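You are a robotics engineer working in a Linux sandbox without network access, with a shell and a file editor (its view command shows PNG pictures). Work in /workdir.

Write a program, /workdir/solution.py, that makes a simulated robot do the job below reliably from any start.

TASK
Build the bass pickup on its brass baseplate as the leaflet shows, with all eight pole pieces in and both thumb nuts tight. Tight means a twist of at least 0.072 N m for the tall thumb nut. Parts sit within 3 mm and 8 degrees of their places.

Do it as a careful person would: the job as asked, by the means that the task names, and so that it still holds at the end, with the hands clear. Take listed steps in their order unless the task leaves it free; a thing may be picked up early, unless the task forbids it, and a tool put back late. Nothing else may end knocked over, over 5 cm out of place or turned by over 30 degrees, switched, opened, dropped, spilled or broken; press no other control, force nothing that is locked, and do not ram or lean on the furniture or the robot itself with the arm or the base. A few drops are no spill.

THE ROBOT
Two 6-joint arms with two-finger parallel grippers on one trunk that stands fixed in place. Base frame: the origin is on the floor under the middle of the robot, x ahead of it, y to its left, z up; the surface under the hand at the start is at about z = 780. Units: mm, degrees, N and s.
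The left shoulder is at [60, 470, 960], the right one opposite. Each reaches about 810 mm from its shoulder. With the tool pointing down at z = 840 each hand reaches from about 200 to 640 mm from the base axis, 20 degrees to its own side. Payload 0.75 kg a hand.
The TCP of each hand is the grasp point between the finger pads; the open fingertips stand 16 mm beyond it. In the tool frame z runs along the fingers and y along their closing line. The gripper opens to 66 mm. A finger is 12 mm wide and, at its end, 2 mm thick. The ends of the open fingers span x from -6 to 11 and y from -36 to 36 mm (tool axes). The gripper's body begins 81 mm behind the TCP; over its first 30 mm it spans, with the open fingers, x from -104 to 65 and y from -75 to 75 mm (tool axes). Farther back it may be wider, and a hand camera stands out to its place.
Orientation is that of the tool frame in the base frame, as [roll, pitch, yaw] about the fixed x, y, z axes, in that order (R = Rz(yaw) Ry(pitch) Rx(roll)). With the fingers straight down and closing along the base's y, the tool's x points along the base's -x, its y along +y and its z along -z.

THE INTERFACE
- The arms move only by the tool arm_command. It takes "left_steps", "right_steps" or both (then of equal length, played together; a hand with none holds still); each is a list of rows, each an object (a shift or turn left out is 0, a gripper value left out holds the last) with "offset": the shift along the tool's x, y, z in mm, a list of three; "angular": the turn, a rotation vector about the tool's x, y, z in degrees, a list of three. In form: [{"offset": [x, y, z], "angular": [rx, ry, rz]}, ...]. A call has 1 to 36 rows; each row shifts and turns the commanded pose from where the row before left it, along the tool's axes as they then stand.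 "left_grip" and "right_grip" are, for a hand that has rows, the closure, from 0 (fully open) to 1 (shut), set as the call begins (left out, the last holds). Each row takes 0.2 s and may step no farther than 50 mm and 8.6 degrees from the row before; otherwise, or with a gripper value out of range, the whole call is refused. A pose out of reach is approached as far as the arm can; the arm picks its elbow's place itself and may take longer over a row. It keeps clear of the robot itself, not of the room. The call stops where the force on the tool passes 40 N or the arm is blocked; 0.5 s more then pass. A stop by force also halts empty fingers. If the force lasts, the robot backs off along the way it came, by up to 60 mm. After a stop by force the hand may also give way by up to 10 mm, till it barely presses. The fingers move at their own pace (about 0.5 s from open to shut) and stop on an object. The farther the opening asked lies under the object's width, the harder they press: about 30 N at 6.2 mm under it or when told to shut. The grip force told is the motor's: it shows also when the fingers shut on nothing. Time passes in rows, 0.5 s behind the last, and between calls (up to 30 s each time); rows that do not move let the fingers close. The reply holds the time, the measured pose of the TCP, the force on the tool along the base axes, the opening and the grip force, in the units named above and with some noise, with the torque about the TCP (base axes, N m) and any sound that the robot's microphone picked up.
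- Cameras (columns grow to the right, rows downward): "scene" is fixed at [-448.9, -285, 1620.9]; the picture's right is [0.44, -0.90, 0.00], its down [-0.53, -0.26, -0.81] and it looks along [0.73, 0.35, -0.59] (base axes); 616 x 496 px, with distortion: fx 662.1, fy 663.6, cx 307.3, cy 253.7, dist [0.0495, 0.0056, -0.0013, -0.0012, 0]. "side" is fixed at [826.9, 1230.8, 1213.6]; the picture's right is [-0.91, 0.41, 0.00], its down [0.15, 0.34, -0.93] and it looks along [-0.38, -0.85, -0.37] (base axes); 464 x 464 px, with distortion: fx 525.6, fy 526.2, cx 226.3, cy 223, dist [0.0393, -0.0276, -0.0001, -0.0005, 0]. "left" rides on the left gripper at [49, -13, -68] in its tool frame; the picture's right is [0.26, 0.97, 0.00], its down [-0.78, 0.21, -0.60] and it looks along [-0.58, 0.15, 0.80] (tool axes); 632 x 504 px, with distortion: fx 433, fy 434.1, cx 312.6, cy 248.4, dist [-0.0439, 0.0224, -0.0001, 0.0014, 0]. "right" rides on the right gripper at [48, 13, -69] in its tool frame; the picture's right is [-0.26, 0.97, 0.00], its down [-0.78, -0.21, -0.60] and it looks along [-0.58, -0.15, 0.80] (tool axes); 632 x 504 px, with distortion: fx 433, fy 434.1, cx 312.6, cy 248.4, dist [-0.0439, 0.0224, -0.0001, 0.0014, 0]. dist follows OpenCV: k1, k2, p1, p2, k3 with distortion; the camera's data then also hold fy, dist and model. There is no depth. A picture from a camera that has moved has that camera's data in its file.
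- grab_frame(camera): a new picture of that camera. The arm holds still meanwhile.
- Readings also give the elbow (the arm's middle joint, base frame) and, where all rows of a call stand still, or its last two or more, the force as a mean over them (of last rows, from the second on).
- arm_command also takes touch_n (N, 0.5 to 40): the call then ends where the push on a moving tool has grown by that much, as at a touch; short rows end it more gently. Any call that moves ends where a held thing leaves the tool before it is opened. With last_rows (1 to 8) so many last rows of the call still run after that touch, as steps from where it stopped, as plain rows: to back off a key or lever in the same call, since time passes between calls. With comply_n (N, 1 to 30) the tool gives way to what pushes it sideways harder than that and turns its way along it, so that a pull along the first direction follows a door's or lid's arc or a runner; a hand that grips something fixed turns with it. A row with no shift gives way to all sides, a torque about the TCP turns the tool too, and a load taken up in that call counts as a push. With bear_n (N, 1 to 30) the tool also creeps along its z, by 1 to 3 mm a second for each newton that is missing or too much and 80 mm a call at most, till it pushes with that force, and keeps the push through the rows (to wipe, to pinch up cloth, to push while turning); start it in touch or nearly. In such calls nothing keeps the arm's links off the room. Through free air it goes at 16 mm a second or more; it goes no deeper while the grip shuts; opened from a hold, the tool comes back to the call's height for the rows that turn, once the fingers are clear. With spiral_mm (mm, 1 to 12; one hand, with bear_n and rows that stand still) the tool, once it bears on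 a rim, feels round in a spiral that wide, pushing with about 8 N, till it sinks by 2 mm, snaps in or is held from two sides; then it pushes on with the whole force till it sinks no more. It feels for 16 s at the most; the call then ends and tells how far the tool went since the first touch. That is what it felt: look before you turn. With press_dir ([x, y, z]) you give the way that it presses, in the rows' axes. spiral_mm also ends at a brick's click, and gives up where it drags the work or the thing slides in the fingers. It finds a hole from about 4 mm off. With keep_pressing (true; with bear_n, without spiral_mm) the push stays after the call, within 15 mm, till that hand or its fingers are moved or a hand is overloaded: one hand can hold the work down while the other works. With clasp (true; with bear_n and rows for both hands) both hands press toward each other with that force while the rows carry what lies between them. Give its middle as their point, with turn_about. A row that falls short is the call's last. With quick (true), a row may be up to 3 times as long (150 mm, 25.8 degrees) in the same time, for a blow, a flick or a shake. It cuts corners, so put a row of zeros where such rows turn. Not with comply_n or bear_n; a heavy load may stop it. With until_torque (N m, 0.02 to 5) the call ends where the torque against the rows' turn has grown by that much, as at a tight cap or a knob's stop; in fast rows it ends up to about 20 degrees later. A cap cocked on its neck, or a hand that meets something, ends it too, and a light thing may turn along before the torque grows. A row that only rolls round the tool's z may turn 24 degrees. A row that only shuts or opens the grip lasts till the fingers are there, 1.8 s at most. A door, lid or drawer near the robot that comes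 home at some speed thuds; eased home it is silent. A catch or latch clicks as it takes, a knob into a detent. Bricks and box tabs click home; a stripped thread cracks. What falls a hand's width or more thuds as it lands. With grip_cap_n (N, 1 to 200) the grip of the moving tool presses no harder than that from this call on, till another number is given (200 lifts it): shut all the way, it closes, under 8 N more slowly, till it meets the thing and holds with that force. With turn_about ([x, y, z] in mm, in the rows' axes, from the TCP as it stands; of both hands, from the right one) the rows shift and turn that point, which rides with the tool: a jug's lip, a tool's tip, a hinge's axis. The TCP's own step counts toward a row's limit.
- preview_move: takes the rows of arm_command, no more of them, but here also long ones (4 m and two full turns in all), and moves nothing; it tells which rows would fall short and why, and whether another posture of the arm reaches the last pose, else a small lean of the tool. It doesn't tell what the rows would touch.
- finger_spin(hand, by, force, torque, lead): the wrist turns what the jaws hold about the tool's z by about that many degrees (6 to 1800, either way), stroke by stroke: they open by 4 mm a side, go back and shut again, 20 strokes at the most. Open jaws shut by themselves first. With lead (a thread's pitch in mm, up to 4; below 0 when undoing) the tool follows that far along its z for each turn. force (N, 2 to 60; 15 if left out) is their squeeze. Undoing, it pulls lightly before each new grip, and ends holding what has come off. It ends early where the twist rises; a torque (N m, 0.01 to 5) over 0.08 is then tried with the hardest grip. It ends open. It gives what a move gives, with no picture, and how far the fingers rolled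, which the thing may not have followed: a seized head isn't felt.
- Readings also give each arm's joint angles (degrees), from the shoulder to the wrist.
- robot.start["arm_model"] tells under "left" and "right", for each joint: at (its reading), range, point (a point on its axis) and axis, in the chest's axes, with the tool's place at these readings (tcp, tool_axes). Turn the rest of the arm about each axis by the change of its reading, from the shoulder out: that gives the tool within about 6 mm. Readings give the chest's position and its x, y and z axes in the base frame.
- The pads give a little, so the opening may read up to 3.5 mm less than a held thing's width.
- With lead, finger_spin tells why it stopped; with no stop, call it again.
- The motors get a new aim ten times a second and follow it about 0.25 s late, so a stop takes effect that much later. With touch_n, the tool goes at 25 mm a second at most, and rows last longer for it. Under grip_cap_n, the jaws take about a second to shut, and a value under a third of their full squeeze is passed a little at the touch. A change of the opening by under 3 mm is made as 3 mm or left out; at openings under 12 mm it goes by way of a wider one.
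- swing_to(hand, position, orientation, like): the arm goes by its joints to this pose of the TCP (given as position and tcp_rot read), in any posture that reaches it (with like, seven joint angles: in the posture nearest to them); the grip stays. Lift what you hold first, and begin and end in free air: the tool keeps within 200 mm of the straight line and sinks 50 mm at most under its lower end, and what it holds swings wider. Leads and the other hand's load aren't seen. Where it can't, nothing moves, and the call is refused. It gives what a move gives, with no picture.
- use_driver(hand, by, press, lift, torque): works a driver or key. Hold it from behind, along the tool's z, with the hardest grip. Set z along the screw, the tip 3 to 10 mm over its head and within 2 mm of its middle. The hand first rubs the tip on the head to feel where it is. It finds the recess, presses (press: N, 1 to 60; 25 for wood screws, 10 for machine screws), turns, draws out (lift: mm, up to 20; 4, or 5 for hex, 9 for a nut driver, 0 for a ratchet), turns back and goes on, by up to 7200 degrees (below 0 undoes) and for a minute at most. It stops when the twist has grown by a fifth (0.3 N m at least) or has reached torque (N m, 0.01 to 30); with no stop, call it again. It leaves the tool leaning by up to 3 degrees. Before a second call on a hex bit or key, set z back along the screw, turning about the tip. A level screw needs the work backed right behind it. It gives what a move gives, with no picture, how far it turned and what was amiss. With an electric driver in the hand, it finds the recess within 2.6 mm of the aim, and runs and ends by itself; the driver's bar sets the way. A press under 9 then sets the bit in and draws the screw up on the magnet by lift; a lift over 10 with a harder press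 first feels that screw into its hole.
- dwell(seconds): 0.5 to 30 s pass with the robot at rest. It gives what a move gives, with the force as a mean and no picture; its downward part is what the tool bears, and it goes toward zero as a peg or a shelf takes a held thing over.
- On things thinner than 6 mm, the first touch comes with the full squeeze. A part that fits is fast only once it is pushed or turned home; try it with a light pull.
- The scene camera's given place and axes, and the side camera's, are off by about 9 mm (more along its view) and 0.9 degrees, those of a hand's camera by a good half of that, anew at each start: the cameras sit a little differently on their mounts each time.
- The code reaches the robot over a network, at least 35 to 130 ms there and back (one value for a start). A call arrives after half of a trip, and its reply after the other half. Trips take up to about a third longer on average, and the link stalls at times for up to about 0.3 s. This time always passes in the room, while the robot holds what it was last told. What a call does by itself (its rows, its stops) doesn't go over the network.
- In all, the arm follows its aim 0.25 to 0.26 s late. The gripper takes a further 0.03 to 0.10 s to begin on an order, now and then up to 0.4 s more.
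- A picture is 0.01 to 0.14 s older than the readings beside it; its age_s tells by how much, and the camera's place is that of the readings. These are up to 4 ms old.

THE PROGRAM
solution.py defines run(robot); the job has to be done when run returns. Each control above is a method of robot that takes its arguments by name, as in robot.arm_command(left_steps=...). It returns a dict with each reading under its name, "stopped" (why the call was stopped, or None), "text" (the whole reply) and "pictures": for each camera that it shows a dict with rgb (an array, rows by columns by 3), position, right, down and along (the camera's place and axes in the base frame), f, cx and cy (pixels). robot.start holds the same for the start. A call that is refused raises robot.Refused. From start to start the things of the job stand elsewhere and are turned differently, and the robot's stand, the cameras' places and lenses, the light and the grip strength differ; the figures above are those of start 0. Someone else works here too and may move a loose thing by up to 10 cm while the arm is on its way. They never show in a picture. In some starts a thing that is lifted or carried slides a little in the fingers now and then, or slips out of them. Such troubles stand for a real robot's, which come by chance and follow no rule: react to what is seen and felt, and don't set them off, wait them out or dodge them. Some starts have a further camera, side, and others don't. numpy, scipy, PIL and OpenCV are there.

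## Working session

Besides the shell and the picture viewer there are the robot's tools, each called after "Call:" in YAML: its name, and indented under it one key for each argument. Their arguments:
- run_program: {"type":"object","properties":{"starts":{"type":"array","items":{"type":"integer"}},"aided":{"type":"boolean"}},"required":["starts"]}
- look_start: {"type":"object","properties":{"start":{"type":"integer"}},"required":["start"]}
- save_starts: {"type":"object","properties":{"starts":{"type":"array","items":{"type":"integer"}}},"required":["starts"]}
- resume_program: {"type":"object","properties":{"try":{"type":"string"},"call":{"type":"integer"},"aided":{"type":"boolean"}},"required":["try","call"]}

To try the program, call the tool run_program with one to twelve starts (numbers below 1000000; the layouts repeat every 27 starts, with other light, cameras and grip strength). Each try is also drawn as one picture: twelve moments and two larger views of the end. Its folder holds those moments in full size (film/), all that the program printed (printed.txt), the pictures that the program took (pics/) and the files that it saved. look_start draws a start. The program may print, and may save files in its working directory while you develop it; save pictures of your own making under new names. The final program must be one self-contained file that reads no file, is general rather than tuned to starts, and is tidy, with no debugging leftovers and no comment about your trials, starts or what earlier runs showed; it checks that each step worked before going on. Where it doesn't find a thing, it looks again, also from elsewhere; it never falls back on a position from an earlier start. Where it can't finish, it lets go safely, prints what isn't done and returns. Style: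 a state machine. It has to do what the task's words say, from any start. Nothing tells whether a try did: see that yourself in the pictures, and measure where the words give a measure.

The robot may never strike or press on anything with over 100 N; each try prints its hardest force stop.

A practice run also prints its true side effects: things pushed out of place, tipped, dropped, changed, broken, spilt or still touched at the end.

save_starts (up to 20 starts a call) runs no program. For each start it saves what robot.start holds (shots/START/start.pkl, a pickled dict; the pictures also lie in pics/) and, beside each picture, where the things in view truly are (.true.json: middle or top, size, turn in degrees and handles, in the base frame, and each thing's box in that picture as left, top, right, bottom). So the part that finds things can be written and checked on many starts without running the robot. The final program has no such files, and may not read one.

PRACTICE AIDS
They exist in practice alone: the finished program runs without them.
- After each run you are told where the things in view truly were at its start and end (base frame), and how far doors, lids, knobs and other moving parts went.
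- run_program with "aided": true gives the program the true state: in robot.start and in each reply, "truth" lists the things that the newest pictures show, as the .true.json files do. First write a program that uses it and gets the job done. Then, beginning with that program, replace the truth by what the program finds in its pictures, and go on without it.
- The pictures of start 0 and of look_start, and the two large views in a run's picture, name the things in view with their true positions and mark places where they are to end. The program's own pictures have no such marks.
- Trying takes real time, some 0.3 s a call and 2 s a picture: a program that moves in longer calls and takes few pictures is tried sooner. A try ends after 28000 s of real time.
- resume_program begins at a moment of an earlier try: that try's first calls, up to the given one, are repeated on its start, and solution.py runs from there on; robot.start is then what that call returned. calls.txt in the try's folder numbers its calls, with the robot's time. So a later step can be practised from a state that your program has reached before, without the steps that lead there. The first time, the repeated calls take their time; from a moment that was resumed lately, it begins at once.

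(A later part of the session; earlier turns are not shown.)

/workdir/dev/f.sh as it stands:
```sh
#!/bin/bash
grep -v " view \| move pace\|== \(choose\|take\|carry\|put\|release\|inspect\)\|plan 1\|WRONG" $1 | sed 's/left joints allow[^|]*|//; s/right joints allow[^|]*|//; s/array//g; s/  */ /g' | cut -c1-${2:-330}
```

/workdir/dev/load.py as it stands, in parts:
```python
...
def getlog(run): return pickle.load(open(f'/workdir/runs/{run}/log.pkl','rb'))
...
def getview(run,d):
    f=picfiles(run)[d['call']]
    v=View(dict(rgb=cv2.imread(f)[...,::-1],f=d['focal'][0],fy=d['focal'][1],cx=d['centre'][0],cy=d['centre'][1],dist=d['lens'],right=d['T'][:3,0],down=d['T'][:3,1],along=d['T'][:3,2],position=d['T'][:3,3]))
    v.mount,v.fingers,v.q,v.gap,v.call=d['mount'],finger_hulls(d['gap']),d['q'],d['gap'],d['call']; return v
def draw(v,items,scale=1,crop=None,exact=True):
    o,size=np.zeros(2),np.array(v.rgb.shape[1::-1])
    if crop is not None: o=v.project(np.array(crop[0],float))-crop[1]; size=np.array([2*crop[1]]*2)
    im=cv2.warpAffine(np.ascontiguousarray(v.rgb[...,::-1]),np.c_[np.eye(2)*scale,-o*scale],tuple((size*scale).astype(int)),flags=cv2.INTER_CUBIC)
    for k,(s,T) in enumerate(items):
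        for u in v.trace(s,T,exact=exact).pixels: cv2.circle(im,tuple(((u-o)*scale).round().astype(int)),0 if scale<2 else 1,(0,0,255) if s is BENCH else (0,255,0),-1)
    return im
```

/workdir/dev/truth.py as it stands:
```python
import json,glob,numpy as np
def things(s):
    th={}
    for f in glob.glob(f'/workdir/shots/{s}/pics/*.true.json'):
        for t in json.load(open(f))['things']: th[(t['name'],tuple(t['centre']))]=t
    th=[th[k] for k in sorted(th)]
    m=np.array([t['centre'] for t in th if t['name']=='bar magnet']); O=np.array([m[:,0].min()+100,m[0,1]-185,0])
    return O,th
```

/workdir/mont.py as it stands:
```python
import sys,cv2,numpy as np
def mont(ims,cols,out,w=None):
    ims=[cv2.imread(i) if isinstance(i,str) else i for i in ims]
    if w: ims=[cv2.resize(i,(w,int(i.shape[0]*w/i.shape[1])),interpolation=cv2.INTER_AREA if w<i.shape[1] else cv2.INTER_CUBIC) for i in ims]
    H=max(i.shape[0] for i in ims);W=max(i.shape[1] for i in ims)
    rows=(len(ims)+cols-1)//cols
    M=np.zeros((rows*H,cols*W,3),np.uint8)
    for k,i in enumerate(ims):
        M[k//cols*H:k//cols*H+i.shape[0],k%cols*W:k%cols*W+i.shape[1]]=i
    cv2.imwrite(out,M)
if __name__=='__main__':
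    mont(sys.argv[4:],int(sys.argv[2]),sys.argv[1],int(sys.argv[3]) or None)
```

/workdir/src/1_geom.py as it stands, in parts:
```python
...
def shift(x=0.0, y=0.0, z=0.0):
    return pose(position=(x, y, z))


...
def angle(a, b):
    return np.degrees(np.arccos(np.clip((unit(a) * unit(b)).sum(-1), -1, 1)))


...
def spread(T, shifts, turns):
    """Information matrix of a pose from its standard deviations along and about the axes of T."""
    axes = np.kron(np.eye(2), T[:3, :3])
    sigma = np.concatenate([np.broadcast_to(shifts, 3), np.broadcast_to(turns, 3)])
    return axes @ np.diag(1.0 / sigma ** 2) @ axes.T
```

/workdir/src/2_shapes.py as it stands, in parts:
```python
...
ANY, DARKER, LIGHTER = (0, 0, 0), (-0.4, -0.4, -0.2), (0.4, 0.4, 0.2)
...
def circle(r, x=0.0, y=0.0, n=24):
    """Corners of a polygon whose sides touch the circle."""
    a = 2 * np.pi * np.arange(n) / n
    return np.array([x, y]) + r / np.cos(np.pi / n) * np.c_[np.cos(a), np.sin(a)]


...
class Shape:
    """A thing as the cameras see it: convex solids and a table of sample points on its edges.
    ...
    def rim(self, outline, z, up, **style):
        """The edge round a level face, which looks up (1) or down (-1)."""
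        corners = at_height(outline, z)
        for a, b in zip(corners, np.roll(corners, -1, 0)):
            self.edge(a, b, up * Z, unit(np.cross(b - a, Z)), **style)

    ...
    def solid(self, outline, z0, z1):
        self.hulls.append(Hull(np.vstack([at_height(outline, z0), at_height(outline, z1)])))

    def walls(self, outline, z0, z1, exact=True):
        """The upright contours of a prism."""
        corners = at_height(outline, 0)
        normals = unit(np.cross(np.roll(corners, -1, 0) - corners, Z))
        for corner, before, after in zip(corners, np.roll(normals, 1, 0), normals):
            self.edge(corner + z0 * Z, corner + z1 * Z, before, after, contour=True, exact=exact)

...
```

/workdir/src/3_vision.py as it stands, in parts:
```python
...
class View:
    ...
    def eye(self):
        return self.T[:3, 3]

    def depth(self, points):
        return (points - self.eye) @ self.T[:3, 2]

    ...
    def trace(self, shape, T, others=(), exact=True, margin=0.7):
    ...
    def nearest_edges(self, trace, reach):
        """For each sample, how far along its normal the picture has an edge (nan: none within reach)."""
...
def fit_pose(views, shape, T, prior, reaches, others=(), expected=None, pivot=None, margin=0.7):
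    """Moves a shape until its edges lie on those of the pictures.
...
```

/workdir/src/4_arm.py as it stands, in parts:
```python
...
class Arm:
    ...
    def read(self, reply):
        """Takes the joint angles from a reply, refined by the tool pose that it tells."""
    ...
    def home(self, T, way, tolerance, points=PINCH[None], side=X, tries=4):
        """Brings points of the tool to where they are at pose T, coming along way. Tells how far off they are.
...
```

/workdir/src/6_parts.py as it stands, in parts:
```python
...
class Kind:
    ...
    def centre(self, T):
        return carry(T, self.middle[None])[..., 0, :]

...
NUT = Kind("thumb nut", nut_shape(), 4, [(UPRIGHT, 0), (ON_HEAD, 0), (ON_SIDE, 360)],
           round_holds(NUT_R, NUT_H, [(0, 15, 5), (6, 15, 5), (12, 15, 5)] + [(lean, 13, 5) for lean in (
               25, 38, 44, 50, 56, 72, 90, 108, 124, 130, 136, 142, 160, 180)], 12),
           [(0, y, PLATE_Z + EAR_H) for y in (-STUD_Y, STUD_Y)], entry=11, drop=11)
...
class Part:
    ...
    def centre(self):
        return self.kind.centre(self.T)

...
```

View /workdir/v/a.png

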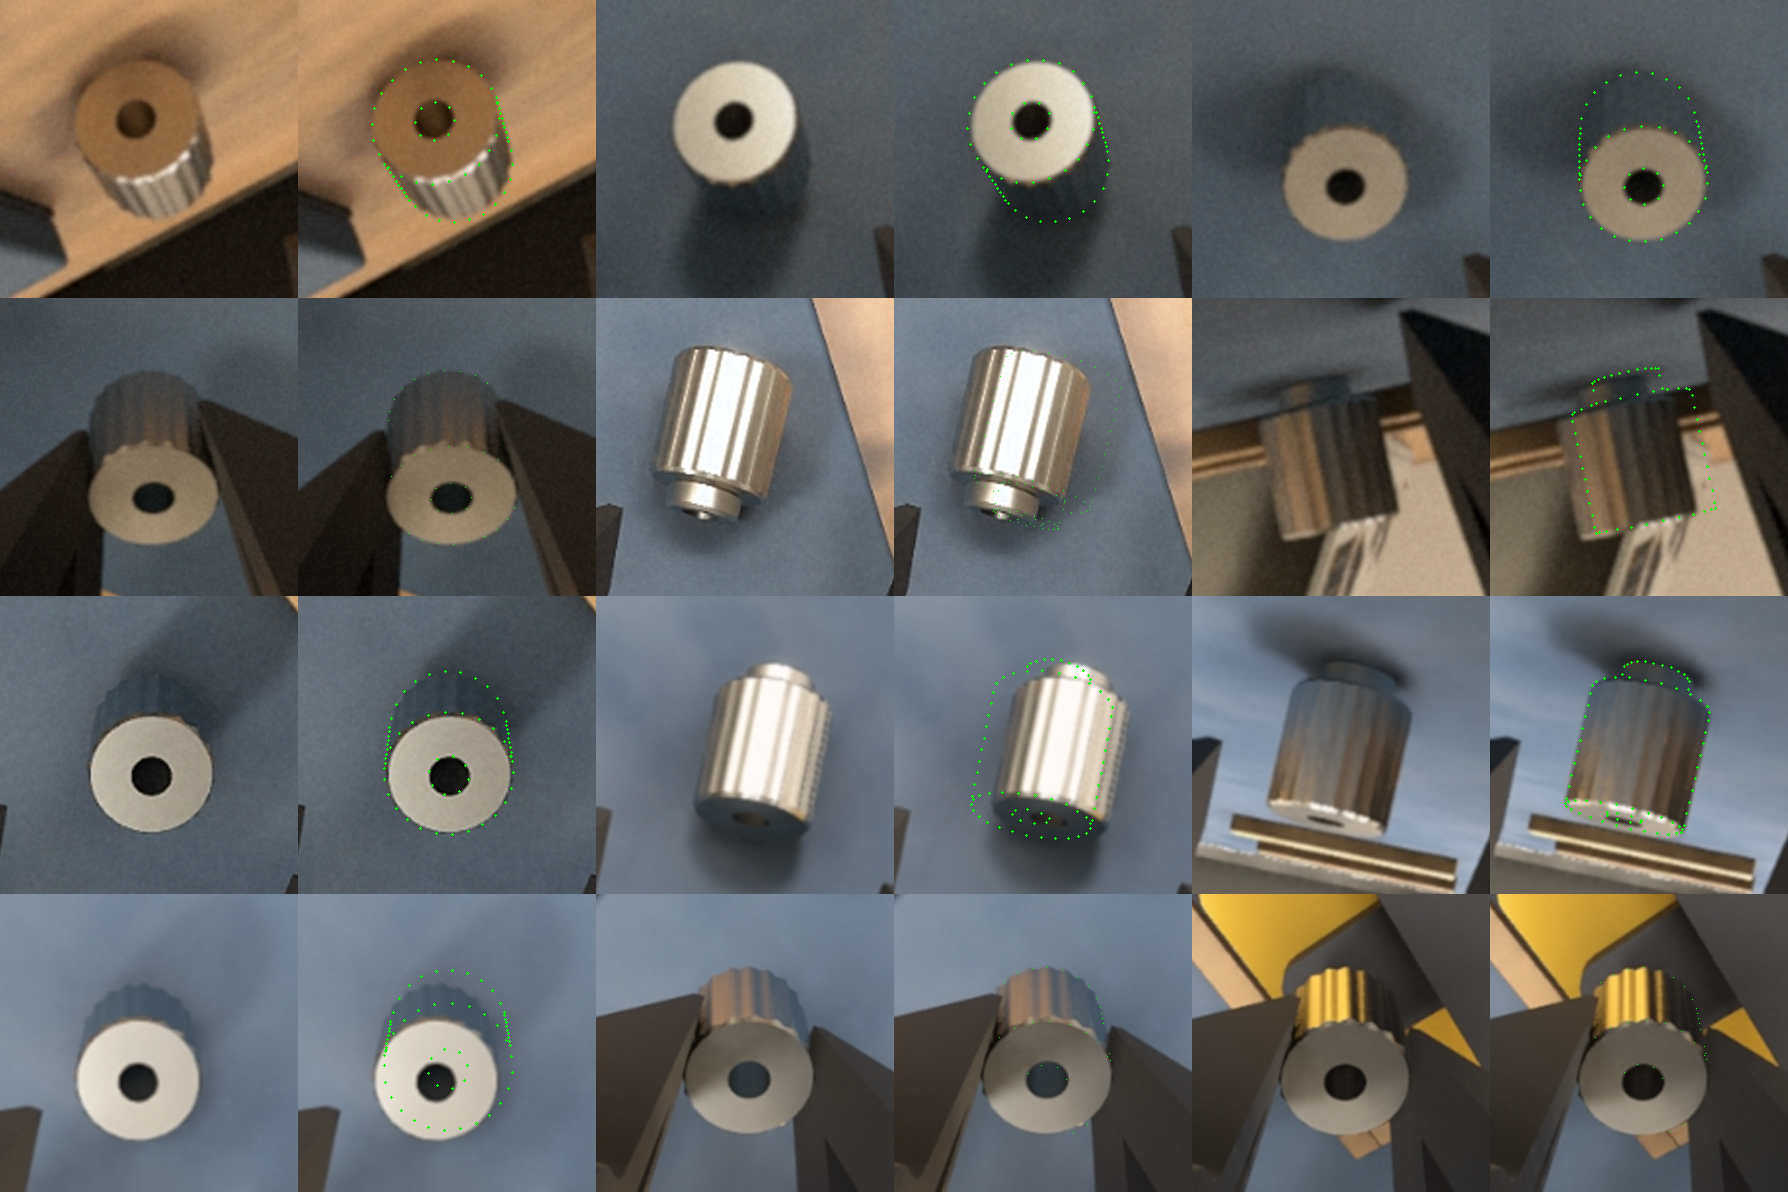

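```bash
cd /workdir; cat > dev/n1.py <<'E'
exec(open('dev/load.py').read())
import itertools
def parts(p):
    R,top,ch,hole,cr,chh,H=p
    def mk(f):
        s=Shape(1.2); s.solid(circle(R),chh+ch,H-ch); s.solid(circle(top),chh,H); s.solid(circle(cr),0,chh); f(s); return s
    return dict(top=mk(lambda s:s.rim(circle(top),H,1)),hole=mk(lambda s:s.hole(hole,0,0,H,1,ANY)),walls=mk(lambda s:s.walls(circle(R),chh+ch,H-ch)),
      low=mk(lambda s:s.rim(circle(R),chh+ch,-1,contour=True)),high=mk(lambda s:s.rim(circle(R),H-ch,1,contour=True)),cwall=mk(lambda s:s.walls(circle(cr),0,chh)),cbot=mk(lambda s:s.rim(circle(cr),0,-1)),bhole=mk(lambda s:s.hole(hole,0,0,0,-1,ANY)))
P=parts(list(map(float,sys.argv[1:8]))); S=copy.copy(P['top']); S.table=np.vstack([s.table for s in P.values()])
res={k:[] for k in P}; ims=[]
for run in sorted(glob.glob('runs/013_*')):
    run=run[5:]; V={e[1]:e[2] for e in getlog(run) if e[0]=='view'}
    for e in getlog(run):
        if e[0]=='seen' and e[2]=='thumb nut' and not (abs(e[3][0,3])<1 and abs(abs(e[3][1,3])-64)<1):
            v=getview(run,V[e[1]]); c=NUT.centre(e[4]); pr=spread(np.eye(4),[3,3,.5],[.3,.3,3])
            fit=max((fit_pose([v],S,shift(dx,dy)@e[4],pr,(6,4,2,2),pivot=c) for dx in(-3,0,3) for dy in(-3,0,3)),key=lambda f:f.merit)
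            if fit.share<.6: continue
            for k,s in P.items():
                t=v.trace(s,fit.T)
                if len(t)>2:
                    m=v.nearest_edges(t,4)*v.depth(c)/v.focal[0]
                    if np.isfinite(m).sum()>2: res[k].append(np.nanmedian(m))
            print('%.2f/%.1f'%(fit.share,NUT.centre(fit.T)[2]),end=' ')
            if abs(fit.T[2,2])<.5 and len(ims)<6: r=int(1.3*NUT.radius*v.focal[0]/v.depth(c)); ims.append(draw(v,[(S,fit.T)],250/r,(NUT.centre(fit.T),r))[:498,:498])
print()
for k,r in res.items(): print(k,len(r),np.percentile(r,[25,50,75]) if r else '')
mont(ims,3,'v/a.png',498)
E
OPENBLAS_NUM_THREADS=1 timeout 500 python dev/n1.py 8.7 8.2 0.7 2.6 5 4 22
```

```text
0.94/802.6 0.89/805.3 0.81/804.7 0.73/801.5 0.89/804.1 0.87/804.6 0.79/790.4 0.70/802.8 0.83/805.0 0.76/801.7 0.78/801.9 0.77/801.2 0.87/804.1 0.92/804.5 0.94/790.1 0.65/804.5 0.76/800.1 0.70/801.6 0.72/800.9 0.79/803.5 0.84/804.6 0.76/801.7 0.94/804.7 0.76/804.1 0.79/789.8 0.88/804.4 0.86/805.3 0.81/804.4 0.91/802.4 0.93/805.3 0.79/804.5 0.92/790.4 0.69/803.1 0.92/804.8 0.88/790.4 0.82/804.5 0.71/804.7 0.84/802.4 0.70/800.3 0.81/801.4 0.66/803.4 0.89/804.8 0.88/804.7 0.74/804.3 0.76/802.7 0.85/802.2 0.71/805.0 0.80/805.1 0.96/802.4 0.89/805.5 0.94/805.0 0.80/787.9 0.61/801.3 0.92/802.3 0.93/805.1 0.91/804.5 0.77/802.3 0.85/804.6 0.86/804.7 0.86/802.3 0.72/803.5 0.84/804.6 0.77/801.2 0.85/801.9 0.85/801.5 0.86/804.9 0.89/804.6 
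top 67 [0.01 0.07 0.19]
hole 62 [-0.13 -0.08 -0.03]
walls 67 [-0.18  0.03  0.11]
low 67 [-0.01  0.04  0.09]
high 67 [-0.04  0.04  0.15]
cwall 17 [-0.03  0.06  0.29]
cbot 36 [-0.43 -0.2  -0.09]
bhole 4 [-0.12 -0.11 -0.02]
```

View /workdir/v/a.png

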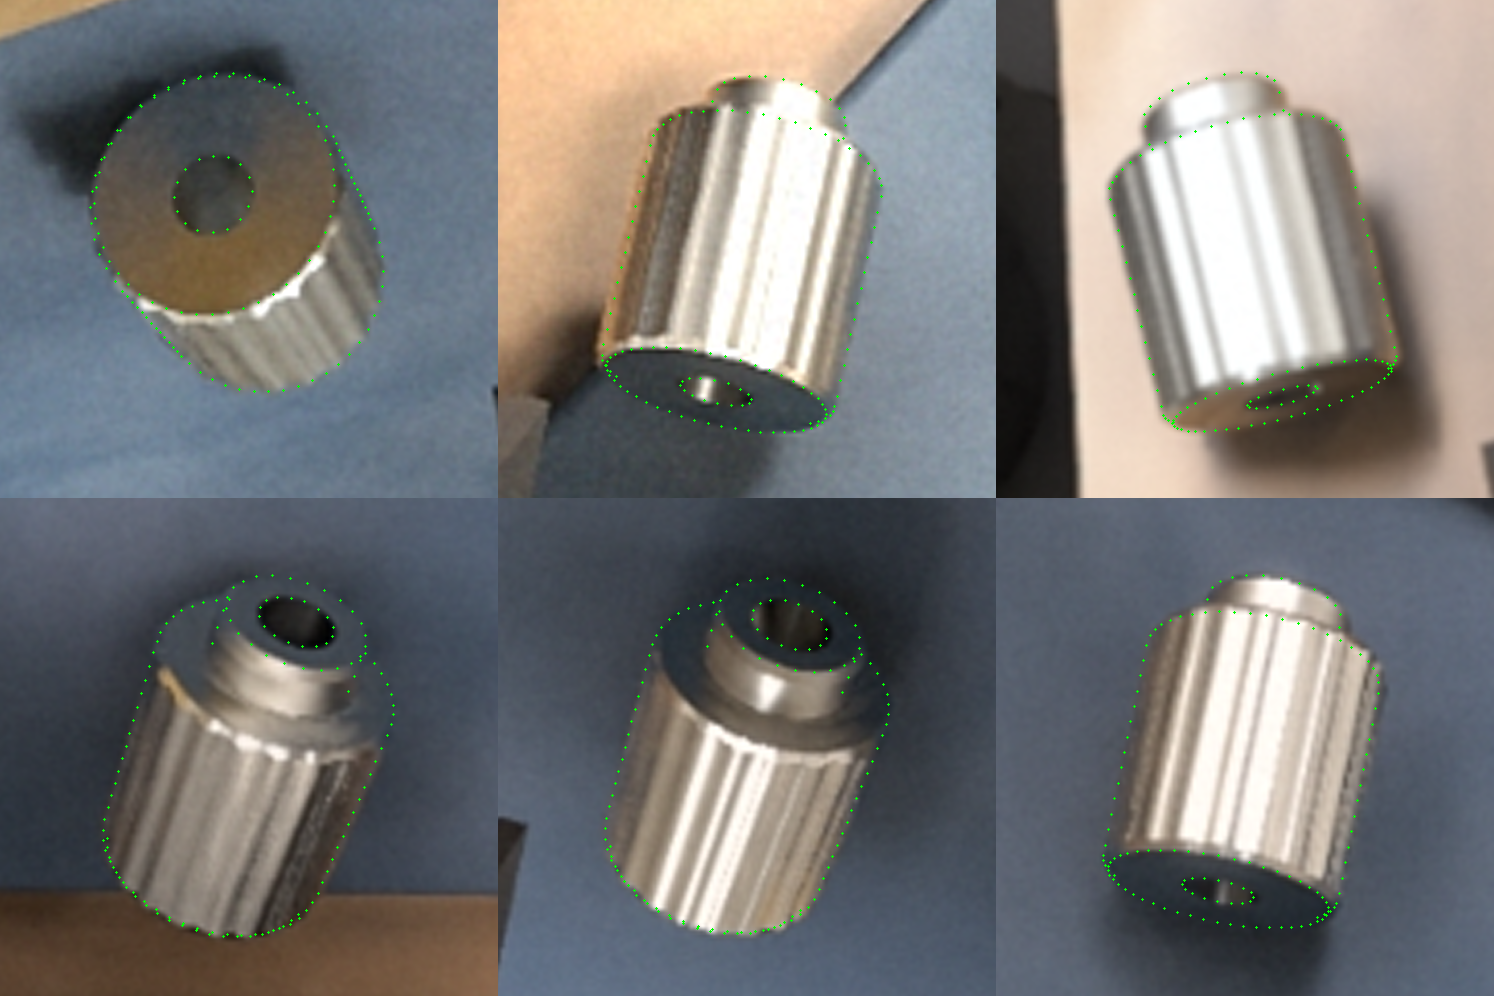

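```bash
cd /workdir; sed -i 's/pr=spread(np.eye(4),\[3,3,.5\],\[.3,.3,3\])/pr=spread(np.eye(4),[3,3,.01],[.1,.1,3]); e=list(e); e[4]=shift(z=-.5*(abs(e[4][2,2])<.5))@e[4]/; s/            print(.%.2f\/%.1f.*$/            SH.append(fit.share)/; s/^res=/SH=[]; res=/; s/^print()/print(len(SH),np.mean(SH))/' dev/n1.py; for p in "8.8 8.35 0.6 2.6 5 4 22" "8.7 8.3 0.6 2.55 4.9 4 22"; do OPENBLAS_NUM_THREADS=1 timeout 280 python dev/n1.py $p | tr '\n' ';' & done; wait
```

```text
62 0.7492416919142835;top 62 [0.01 0.17 0.23];hole 57 [-0.23 -0.14 -0.08];walls 62 [-0.28  0.03  0.18];low 62 [0.11 0.17 0.22];high 62 [0.04 0.1  0.24];cwall 14 [-0.04  0.15  0.29];cbot 33 [-0.09  0.01  0.05];bhole 4 [-0.22 -0.16 -0.07];65 0.7943167723302674;top 65 [0.   0.15 0.19];hole 60 [-0.18 -0.11 -0.06];walls 65 [-0.2   0.06  0.16];low 65 [0.06 0.12 0.17];high 65 [-0.04  0.04  0.17];cwall 15 [-0.05  0.16  0.36];cbot 33 [-0.1  -0.02  0.01];bhole 4 [-0.16 -0.14 -0.07];
```

```bash
cd /workdir; sed -i 's/for dx in(-3,0,3) for dy in(-3,0,3))/for dx in(-3,-1,1,3) for dy in(-3,-1,1,3))/' dev/n1.py; for p in "8.9 8.45 0.5 2.7 5 4 22" "8.75 8.4 0.5 2.7 5 4 22"; do OPENBLAS_NUM_THREADS=1 timeout 280 python dev/n1.py $p | tr '\n' ';' | sed "s/^/\n$p: /" & done; wait
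```

```text
8.75 8.4 0.5 2.7 5 4 22: 67 0.8067922157335623;top 67 [-0.    0.1   0.13];hole 62 [-0.07 -0.04 -0.01];walls 67 [-0.21  0.03  0.14];low 67 [0.06 0.11 0.16];high 67 [-0.03  0.04  0.16];cwall 17 [0.14 0.28 0.29];cbot 35 [-0.12 -0.03  0.01];bhole 4 [-0.11 -0.07 -0.03];
8.9 8.45 0.5 2.7 5 4 22: 68 0.8230550105478691;top 68 [-0.01  0.04  0.09];hole 63 [-0.07 -0.04 -0.  ];walls 68 [-0.22  0.04  0.11];low 68 [-0.03  0.04  0.08];high 68 [-0.15 -0.05  0.11];cwall 17 [0.18 0.29 0.44];cbot 36 [-0.1   0.    0.06];bhole 4 [-0.11 -0.08 -0.06];
```

```bash
cd /workdir; for s in 16 7 11 14 15; do echo START $s; dev/f.sh runs/013_start$s/log.txt 210 | sed -n '/approach thumb/,$p' | awk '/shut, and hold/{skip=1;next} skip{skip=0;next} {print}' | awk '/approach thumb/{on=($0 ~ /seat [01]/); n=0} /finger_spin/{n++} on&&n<3' | grep -v "seen\|take\|home\|no plan\|== screw" | sed "s/{'hand': //; s/'lead': 0.8, 'torque': 0.11//" | head -30; done
```

```text
START 16
[99] 165s == approach thumb nut right seat 0 lean 6/6 open 30.0/30.0 drop 11.0
[111] 180s held thumb nut [-0.12 -0.02 -0.27 0.05 -0.08 0. ] 0.26/34 F[ 0.3 0.7 -5.2] gap 17.6 g 33.5
[113] 182s held thumb nut [-0.46 0.25 -0.02 0.11 -0.15 -0.05] 0.51/35 F[-6. -9.7 0.4] gap 17.6 g 32.5
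[122] 192s down 9.9 [ 0.14 -0.72 -9.87 -0.11 -0.09 -0.16] F[-2.1 -3.2 2.1] gap 17.6 g 33.1
[123] 193s down 9.6 [-0.61 -2.09 -9.61 -0.41 0.13 -0.18] F[ 0.2 -0.4 5. ] gap 17.6 g 32.5
[124] 194s down 9.5 [-0.79 -2.23 -9.52 -0.46 0.17 -0.17] F[-0.4 -0.7 6.6] gap 17.6 g 32.8
[125] 194s held thumb nut [ 0.01 0. -0.08 0.15 -0.03 -0.01] 0.43/28 F[-0.4 -0.7 6.6] gap 17.6 g 32.8
[125] 194s nuts [(([ 1., -79., 816.]), -124.0, 83)] height 9.6
[126] 202s finger_spin 'right', 'by': 90, } -> fingers rolled: 90.0 | strokes: 2
[127] 202s nuts [] pinch [ 1.84 -66. 812.5 ] q6 83 F[6.3 7. 2.7] gap 28.5 g 0.2
[141] 218s plan 3 17.0
[198] 287s == approach thumb nut left seat 1 lean 0/0 open 30.0/30.0 drop 11.0
[211] 307s held thumb nut [ 0.02 0.3 -0.21 -0.22 -0.33 -0.01] 0.93/28 F[-1. 0.7 -5.9] gap 15.8 g 32.8
[213] 309s held thumb nut [ 0.01 -0.01 -0.09 -0.12 -0.19 -0. ] 0.86/28 F[-7.9 8.5 -0.6] gap 15.8 g 32.8
[222] 318s down 10.5 [ 0.05 0.54 -10.46 -0.11 0.25 0.1 ] F[ 1.7 -1.1 11.4] gap 15.8 g 32.9
[223] 320s down 10.3 [ -0.61 1.43 -10.28 0.15 0.51 0.01] F[ 1. 0.1 12.8] gap 15.8 g 33.4
[224] 320s held thumb nut slid [ 0.35 -0.04 -0.52 -0.54 2.25 0.01] 0.93/28 F[ 1. 0.1 12.8] gap 15.8 g 33.4
[224] 320s nuts [(([ 0., 43., 819.]), -152.0, 3)] height 10.7
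[225] 327s finger_spin 'left', 'by': 90, } -> fingers rolled: 90.0 | strokes: 2
[226] 327s nuts [(([ 1., 44., 815.]), 118.0, 0)] pinch [ 0.66 63.53 815.47] q6 87 F[ 0.5 -1.2 6.1] gap 25.8 g 0.2
[227] 380s finger_spin 'left', 'by': 180, } -> fingers rolled: 60.0 | strokes: 1 | stopped: the grip shut on nothing
[228] 380s nuts [(([ 0., 47., 817.]), 47.0, 1)] pinch [ 16.13 91.71 795.94] q6 87 F[ 2.2 -2.6 1.6] gap 0.0 g 24.9
START 7
[59] 118s == approach thumb nut left seat 0 lean 0/0 open 30.0/30.0 drop 11.0
[72] 138s held thumb nut [-0.38 0.18 0.2 0.25 -0.14 -0. ] 0.67/30 F[ 0.5 -0.7 -5.8] gap 16.8 g 32.9
[74] 140s held thumb nut [-0.08 0.03 0.25 0.08 -0.08 -0. ] 0.77/30 F[-7.9 10.1 -0.8] gap 16.8 g 33.0
[87] 154s down 9.2 [ 0.76 0.13 -9.24 0.47 0.39 -0. ] F[ 2.6 -3. 7.9] gap 16.8 g 33.4
[88] 155s down 9.0 [ 0.3 0.77 -9. 0.64 0.52 -0.01] F[ 2.3 -4.2 12.3] gap 16.8 g 32.8
[89] 156s down 7.3 [-0.55 0.57 -7.35 0.81 0.66 -0.07] F[ 3.8 -4.5 2.9] gap 16.8 g 32.7
[90] 156s held thumb nut [ 0.06 0.12 -0.07 -0.11 0.54 0. ] 0.70/30 F[ 3.8 -4.5 2.9] gap 16.8 g 32.7
[90] 156s nuts [(([ 4., -78., 815.]), -89.0, 1)] height 8.0
[91] 164s finger_spin 'left', 'by': 90, } -> fingers rolled: 90.0 | strokes: 2
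[92] 164s nuts [(([ 5., -79., 815.]), -163.0, 0)] pinch [ 1.96 -60.62 814.11] q6 89 F[0.3 0.9 3.4] gap 27.0 g 0.0
[93] 238s finger_spin 'left', 'by': 180, } -> fingers rolled: 62.0 | strokes: 4 | stopped: the arm has no room for the strokes
[94] 238s nuts [(([ 5., -78., 814.]), 136.0, 0)] pinch [ 5.55 -69.13 801.6 ] q6 175 F[-2.4 2.9 1. ] gap 16.2 g 13.3
[164] 478s == approach thumb nut left seat 1 lean 0/0 open 30.0/30.0 drop 11.0
[176] 493s held thumb nut slid [-2.32 0.34 1.68 0.03 -0.33 0.02] 0.76/29 F[-0.1 -0.9 -5.9] gap 16.8 g 33.1
[178] 496s held thumb nut [-0.1 0.04 0.23 -0.13 0.01 -0. ] 0.79/29 F[-5.8 5.6 -0.1] gap 16.8 g 32.8
[183] 501s down 10.3 [ 0.06 0.41 -10.33 -0.05 0.07 -0.35] F[-1.2 1.4 11.9] gap 16.8 g 33.1
[184] 502s down 9.2 [-1.12 2.27 -9.23 0.28 0.47 -0.42] F[-0.7 0.9 12.4] gap 15.9 g 32.8
[185] 503s down 9.1 [-1.42 2.39 -9.14 0.32 0.57 -0.41] F[-0.4 0.8 15.7] gap 15.7 g 34.0
[186] 503s held thumb nut [ 0.04 -0.01 -0. 0.23 0.1 0. ] 0.59/22 F[-0.4 0.8 15.7] gap 15.7 g 34.0
[186] 503s nuts [(([ 4., 48., 821.]), -60.0, 4), (([ 4., -81., 818.]), 83.0, 3)] height 9.1
[187] 510s finger_spin 'left', 'by': 90, } -> fingers rolled: 90.0 | strokes: 2
[188] 510s nuts [(([ 0., 87., 800.]), -60.0, 90), (([ 3., -82., 817.]), 83.0, 0)] pinch [ 0.7 64.8 814.66] q6 90 F[ 1. -1.2 3.5] gap 26.1 g 0.1
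START 11
[342] 443s == approach thumb nut right seat 0 lean 6/6 open 30.0/30.0 drop 11.0
[354] 457s held thumb nut [-0.15 -0.19 0.58 0.03 -0.32 -0.01] 0.78/36 F[ 0.1 0.2 -4.9] gap 16.3 g 33.1
[356] 459s held thumb nut [-0.16 -0.08 0.36 0.05 -0.13 0. ] 0.81/36 F[-10. -11.7 -1.1] gap 16.3 g 32.6
[361] 464s down 8.9 [ 0.23 0.14 -8.87 0.61 -0.45 0.12] F[ -9.1 -11. 1.2] gap 16.3 g 32.9
[362] 465s down 8.4 [-0.87 -1.03 -8.44 0.35 -0.19 0.12] F[-1.1 -2.8 4.7] gap 16.3 g 32.7
[363] 466s down 6.4 [-0.98 -0.98 -6.39 0.42 -0.18 0.11] F[-2.2 -3. 1.7] gap 16.2 g 33.3
[364] 466s held thumb nut [ 0.34 0.01 -0.3 0.33 0.68 -0.01] 0.76/37 F[-2.2 -3. 1.7] gap 16.2 g 33.3
[364] 466s nuts [(([ 0., -59., 816.]), -115.0, 3)] height 6.3
[365] 474s finger_spin 'right', 'by': 90, } -> fingers rolled: 90.0 | strokes: 2
[366] 474s nuts [(([ 0., -58., 815.]), 161.0, 0)] pinch [ 1.26 -63.89 816.38] q6 86 F[6.2 5.9 1.5] gap 27.1 g 0.0
[367] 491s finger_spin 'right', 'by': 180, } -> fingers rolled: 180.0 | strokes: 2
[368] 491s nuts [(([ 1., -58., 814.]), -17.0, 0)] pinch [ 3.6 -63.8 818.26] q6 86 F[-1.5 -2.4 0.8] gap 27.2 g 0.0
[431] 798s == approach thumb nut left seat 1 lean 0/0 open 30.0/30.0 drop 11.0
[447] 817s held thumb nut [ 0. 0.39 0.3 -0. -0.34 0.03] 0.72/40 F[-0.4 -0.8 -4.6] gap 16.8 g 32.7
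[449] 820s held thumb nut [-0.16 0.12 0.46 -0.07 -0.19 0.01] 0.82/40 F[-9.3 9.6 -1. ] gap 16.8 g 33.0
[458] 830s down 9.8 [-0.6 1.7 -9.81 0.24 -0.07 0.03] F[-1.3 2.4 4.4] gap 16.8 g 32.8
[459] 830s down 9.7 [-0.91 2.02 -9.71 0.31 0.01 0.03] F[-2.5 3.4 7.8] gap 16.8 g 32.8
[460] 830s held thumb nut [-0.06 0.09 0.2 0.03 0.07 0.01] 0.85/40 F[-2.5 3.4 7.8] gap 16.8 g 32.8
[460] 830s nuts [(([ 2., -57., 814.]), 167.0, 0), (([ 1., 67., 819.]), -87.0, 0)] height 9.2
[461] 854s finger_spin 'left', 'by': 90, } -> fingers rolled: 60.0 | strokes: 2 | stopped: the grip shut on nothing
[462] 854s nuts [(([ 2., -58., 814.]), 167.0, 0)] pinch [ 3.93 63.95 816.6 ] q6 68 F[-2.9 2.8 1. ] gap 0.0 g 25.0
START 14
[70] 133s == approach thumb nut left seat 0 lean 0/0 open 30.0/30.0 drop 11.0
[86] 149s held thumb nut [ 0.07 0.23 -0.08 -0.05 -0.32 -0.01] 0.77/31 F[ 0.7 -1.4 -6.8] gap 16.8 g 32.8
[88] 152s held thumb nut [ 0.01 0.02 -0.08 -0.11 -0.24 -0. ] 0.81/31 F[-8.9 6.7 0.1] gap 16.8 g 33.1
[93] 157s down 7.9 [-1. -0.29 -7.9 -0.02 -0.13 0.14] F[ 0.9 -1.6 2.4] gap 16.8 g 32.3
[94] 158s down 6.0 [-0.98 -0.32 -5.99 0. -0.19 0.12] F[ 0.5 -1.2 2.8] gap 16.8 g 33.2
[95] 158s held thumb nut [ 0.08 -0. -0.07 -0.21 -0.17 0.01] 0.74/31 F[ 0.5 -1.2 2.8] gap 16.8 g 33.2
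[95] 158s nuts [(([ 10., -54., 815.]), -81.0, 0)] height 6.3
[96] 165s finger_spin 'left', 'by': 90, } -> fingers rolled: 90.0 | strokes: 2
[97] 165s nuts [(([ 10., -54., 815.]), -153.0, 0)] pinch [ 0.65 -63.77 815.55] q6 89 F[ 2.2 -3.4 2.8] gap 28.0 g 0.1
[98] 199s finger_spin 'left', 'by': 180, } -> fingers rolled: 63.0 | strokes: 4 | stopped: the arm has no room for the strokes
[99] 199s nuts [(([ 9., -54., 815.]), 137.0, 0)] pinch [ 4.49 -68.22 817.99] q6 175 F[ 1.8 3.1 -0.6] gap 16.8 g 15.9
[142] 385s == approach thumb nut left seat 1 lean 0/0 open 30.0/30.0 drop 11.0
[155] 400s held thumb nut slid [ 3.02 0.06 -0.66 0.32 -1.44 0.01] 0.89/35 F[ 1.1 -0.8 -6.5] gap 15.6 g 33.1
[157] 402s held thumb nut [-0. -0.01 0.03 0.01 -0.03 0. ] 0.89/35 F[-7.1 3.8 -0.6] gap 15.6 g 33.3
[174] 420s down 13.8 [ -2.34 0.04 -13.85 0.2 0.32 0.05] F[-2.9 1.7 18.1] gap 15.6 g 33.0
[175] 421s down 11.6 [ -2.98 0.34 -11.63 0.26 0.44 0.06] F[-0.9 2.3 19.3] gap 15.6 g 33.2
[176] 422s down 10.2 [ -3.22 0.76 -10.19 0.35 0.56 0.08] F[-0.2 1.4 19. ] gap 15.6 g 33.2
[177] 422s held thumb nut slid [ 2.41 0.16 -6.22 -0.32 -0.03 0.01] 0.81/37 F[-0.2 1.4 19. ] gap 15.6 g 33.2
[177] 422s nuts [(([ 11., 75., 825.]), -143.0, 0), (([ 2., -47., 814.]), 64.0, 0)] height 16.4
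[178] 446s finger_spin 'left', 'by': 90, } -> fingers rolled: 26.0 | strokes: 1 | stopped: the grip shut on nothing
[179] 446s nuts [(([ 2., -47., 814.]), 65.0, 0)] pinch [ 5.59 61.16 820.61] q6 1 F[ 2.1 -0.3 2.3] gap 0.0 g 2.5
START 15
[96] 168s == approach thumb nut left seat 1 lean 0/0 open 30.0/30.0 drop 11.0
[109] 187s held thumb nut [-0.18 0.22 -0.41 0.03 -0.44 -0.02] 0.86/29 F[ 1.2 -0.7 -6. ] gap 16.7 g 29.1
[111] 190s held thumb nut [-0.01 0.06 -0.06 0.15 -0.18 -0. ] 0.79/29 F[-0.2 0.9 2.4] gap 16.7 g 29.4
[116] 195s down 6.5 [ 0.15 0.16 -6.46 0.1 0.2 0.01] F[-1.9 3.2 4.3] gap 16.7 g 29.1
[117] 195s held thumb nut [-0.05 0.01 0.13 -0.2 -0.41 -0. ] 0.79/29 F[-1.9 3.2 4.3] gap 16.7 g 29.1
[117] 195s nuts [(([ 14., 64., 815.]), -113.0, 1), (([ 7., -172., 800.]), 40.0, 90)] height 6.4
[118] 203s finger_spin 'left', 'by': 90, , 'force': 25} -> fingers rolled: 90.0 | strokes: 2
[119] 203s nuts [(([ 7., -172., 800.]), 40.0, 90)] pinch [ 0.22 65.19 818.11] q6 89 F[ 1.2 -0.7 1.9] gap 27.6 g 0.0
[120] 208s finger_spin 'left', 'by': 180, , 'force': 25} -> stops so far: 1, the hardest at 40 N | stopped: the force on the tool passed its limit at 40 N (the readings are f
[121] 208s nuts [(([ 7., -172., 800.]), 40.0, 90)] pinch [ 1.42 65.58 817.11] q6 129 F[-1.9 0.9 0.3] gap 27.6 g 0.0
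[154] 318s == approach thumb nut left seat 0 lean 0/0 open 30.0/30.0 drop 11.0
[166] 333s held thumb nut [ 0. 0. -0. 0. 0. -0.] 0.00/20 F[ 0.9 -1.5 -5.2] gap 0.0 g 22.9
[168] 335s held thumb nut [-0.4 -0.2 -0.04 0.14 -0.06 0.01] 0.28/18 F[-7.6 8.2 -0.3] gap 0.0 g 21.9
[181] 350s down 6.4 [-0.1 0.49 -6.38 0.4 0.32 -0.02] F[ 0.6 -1.8 3.7] gap 0.0 g 22.8
[182] 350s held thumb nut slid [-1.91 0.16 -1.36 -0.1 -8.43 -0.03] 0.40/10 F[ 0.6 -1.8 3.7] gap 0.0 g 22.8
[182] 350s nuts [] height 8.0
```

```bash
cd /workdir; cat > dev/s1.py <<'E'
exec(open('dev/load.py').read())
import re
rows=[]
for run in sorted(glob.glob(f'runs/{sys.argv[1]}_*')):
    S={e[1]:e for e in getlog(run[5:]) if e[0]=='sent'}; st=None; n=0
    for l in open(run+'/log.txt'):
        if '== ' in l: st=l.split('== ')[1].split()[0]; n=0
        m=re.match(r'\[(\d+)\] \d+s home \[(.*?)\] \[(.*?)\] (\S+)',l)
        if m and int(m[1]) in S:
            e=S[int(m[1])]; n+=1
            rows.append([st=='put',n,*e[4],angle(e[5][:3,2],-Z),*map(float,m[2].split()),*map(float,m[3].split()),float(m[4])])
R=np.array(rows); np.save('/tmp/home.npy',R)
def show(name,k):
    if k.sum(): print(f'{name:22s} n={k.sum():3d} mean',R[k,9:12].mean(0),'sd',R[k,9:12].std(0),'rot sd',R[k,12:15].std(0),'off<.6: %.2f <1: %.2f'%((R[k,15]<.6).mean(),(R[k,15]<1).mean()))
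vert=(R[:,0]==1)|(R[:,8]<3)
for a,b in((27,45),(45,55),(55,65),(65,80),(80,100),(100,170)):
    for first in(1,0): show(f'vert q3 {a}-{b} first={first}',vert&(R[:,4]>=a)&(R[:,4]<b)&((R[:,1]==1)==first))
show('slanted',~vert)
E
OPENBLAS_NUM_THREADS=1 python dev/s1.py 013
```

```text
vert q3 27-45 first=1  n=  2 mean [ 0.78  0.   -0.47] sd [0.99 0.1  0.13] rot sd [0.3  0.03 0.03] off<.6: 0.50 <1: 1.00
vert q3 27-45 first=0  n=  2 mean [ 0.02  0.25 -0.91] sd [0.21 0.24 0.53] rot sd [0.09 0.08 0.06] off<.6: 0.00 <1: 0.50
vert q3 45-55 first=1  n= 22 mean [-0.76 -0.1   0.14] sd [1.51 0.58 1.07] rot sd [0.46 0.19 0.14] off<.6: 0.09 <1: 0.55
vert q3 45-55 first=0  n= 28 mean [-0.35 -0.23  0.  ] sd [1.67 0.69 0.95] rot sd [0.24 0.26 0.19] off<.6: 0.32 <1: 0.57
vert q3 55-65 first=1  n= 16 mean [-0.39 -0.14  0.36] sd [0.87 0.36 0.92] rot sd [0.38 0.22 0.16] off<.6: 0.50 <1: 0.56
vert q3 55-65 first=0  n= 22 mean [-0.49 -0.15  0.21] sd [1.17 0.44 0.95] rot sd [0.23 0.18 0.14] off<.6: 0.32 <1: 0.59
vert q3 65-80 first=1  n= 29 mean [-0.21 -0.13  0.22] sd [1.07 0.58 0.93] rot sd [0.37 0.27 0.16] off<.6: 0.24 <1: 0.59
vert q3 65-80 first=0  n= 26 mean [-0.68 -0.2   0.51] sd [0.83 0.55 1.01] rot sd [0.32 0.24 0.13] off<.6: 0.27 <1: 0.46
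vert q3 80-100 first=1 n= 30 mean [-0.14 -0.08 -0.11] sd [0.86 0.53 0.88] rot sd [0.24 0.19 0.16] off<.6: 0.33 <1: 0.67
vert q3 80-100 first=0 n= 19 mean [ 0.01  0.04 -0.41] sd [1.63 0.54 1.07] rot sd [0.25 0.25 0.22] off<.6: 0.37 <1: 0.47
vert q3 100-170 first=1 n= 25 mean [ 0.   -0.14 -0.16] sd [0.5  0.36 0.67] rot sd [0.22 0.2  0.18] off<.6: 0.48 <1: 0.80
vert q3 100-170 first=0 n=  5 mean [-0.15  0.17 -0.61] sd [0.7  0.35 1.  ] rot sd [0.16 0.35 0.12] off<.6: 0.20 <1: 0.60
slanted                n= 53 mean [-0.09 -0.17  0.33] sd [0.72 0.45 0.91] rot sd [0.26 0.26 0.19] off<.6: 0.42 <1: 0.81
```

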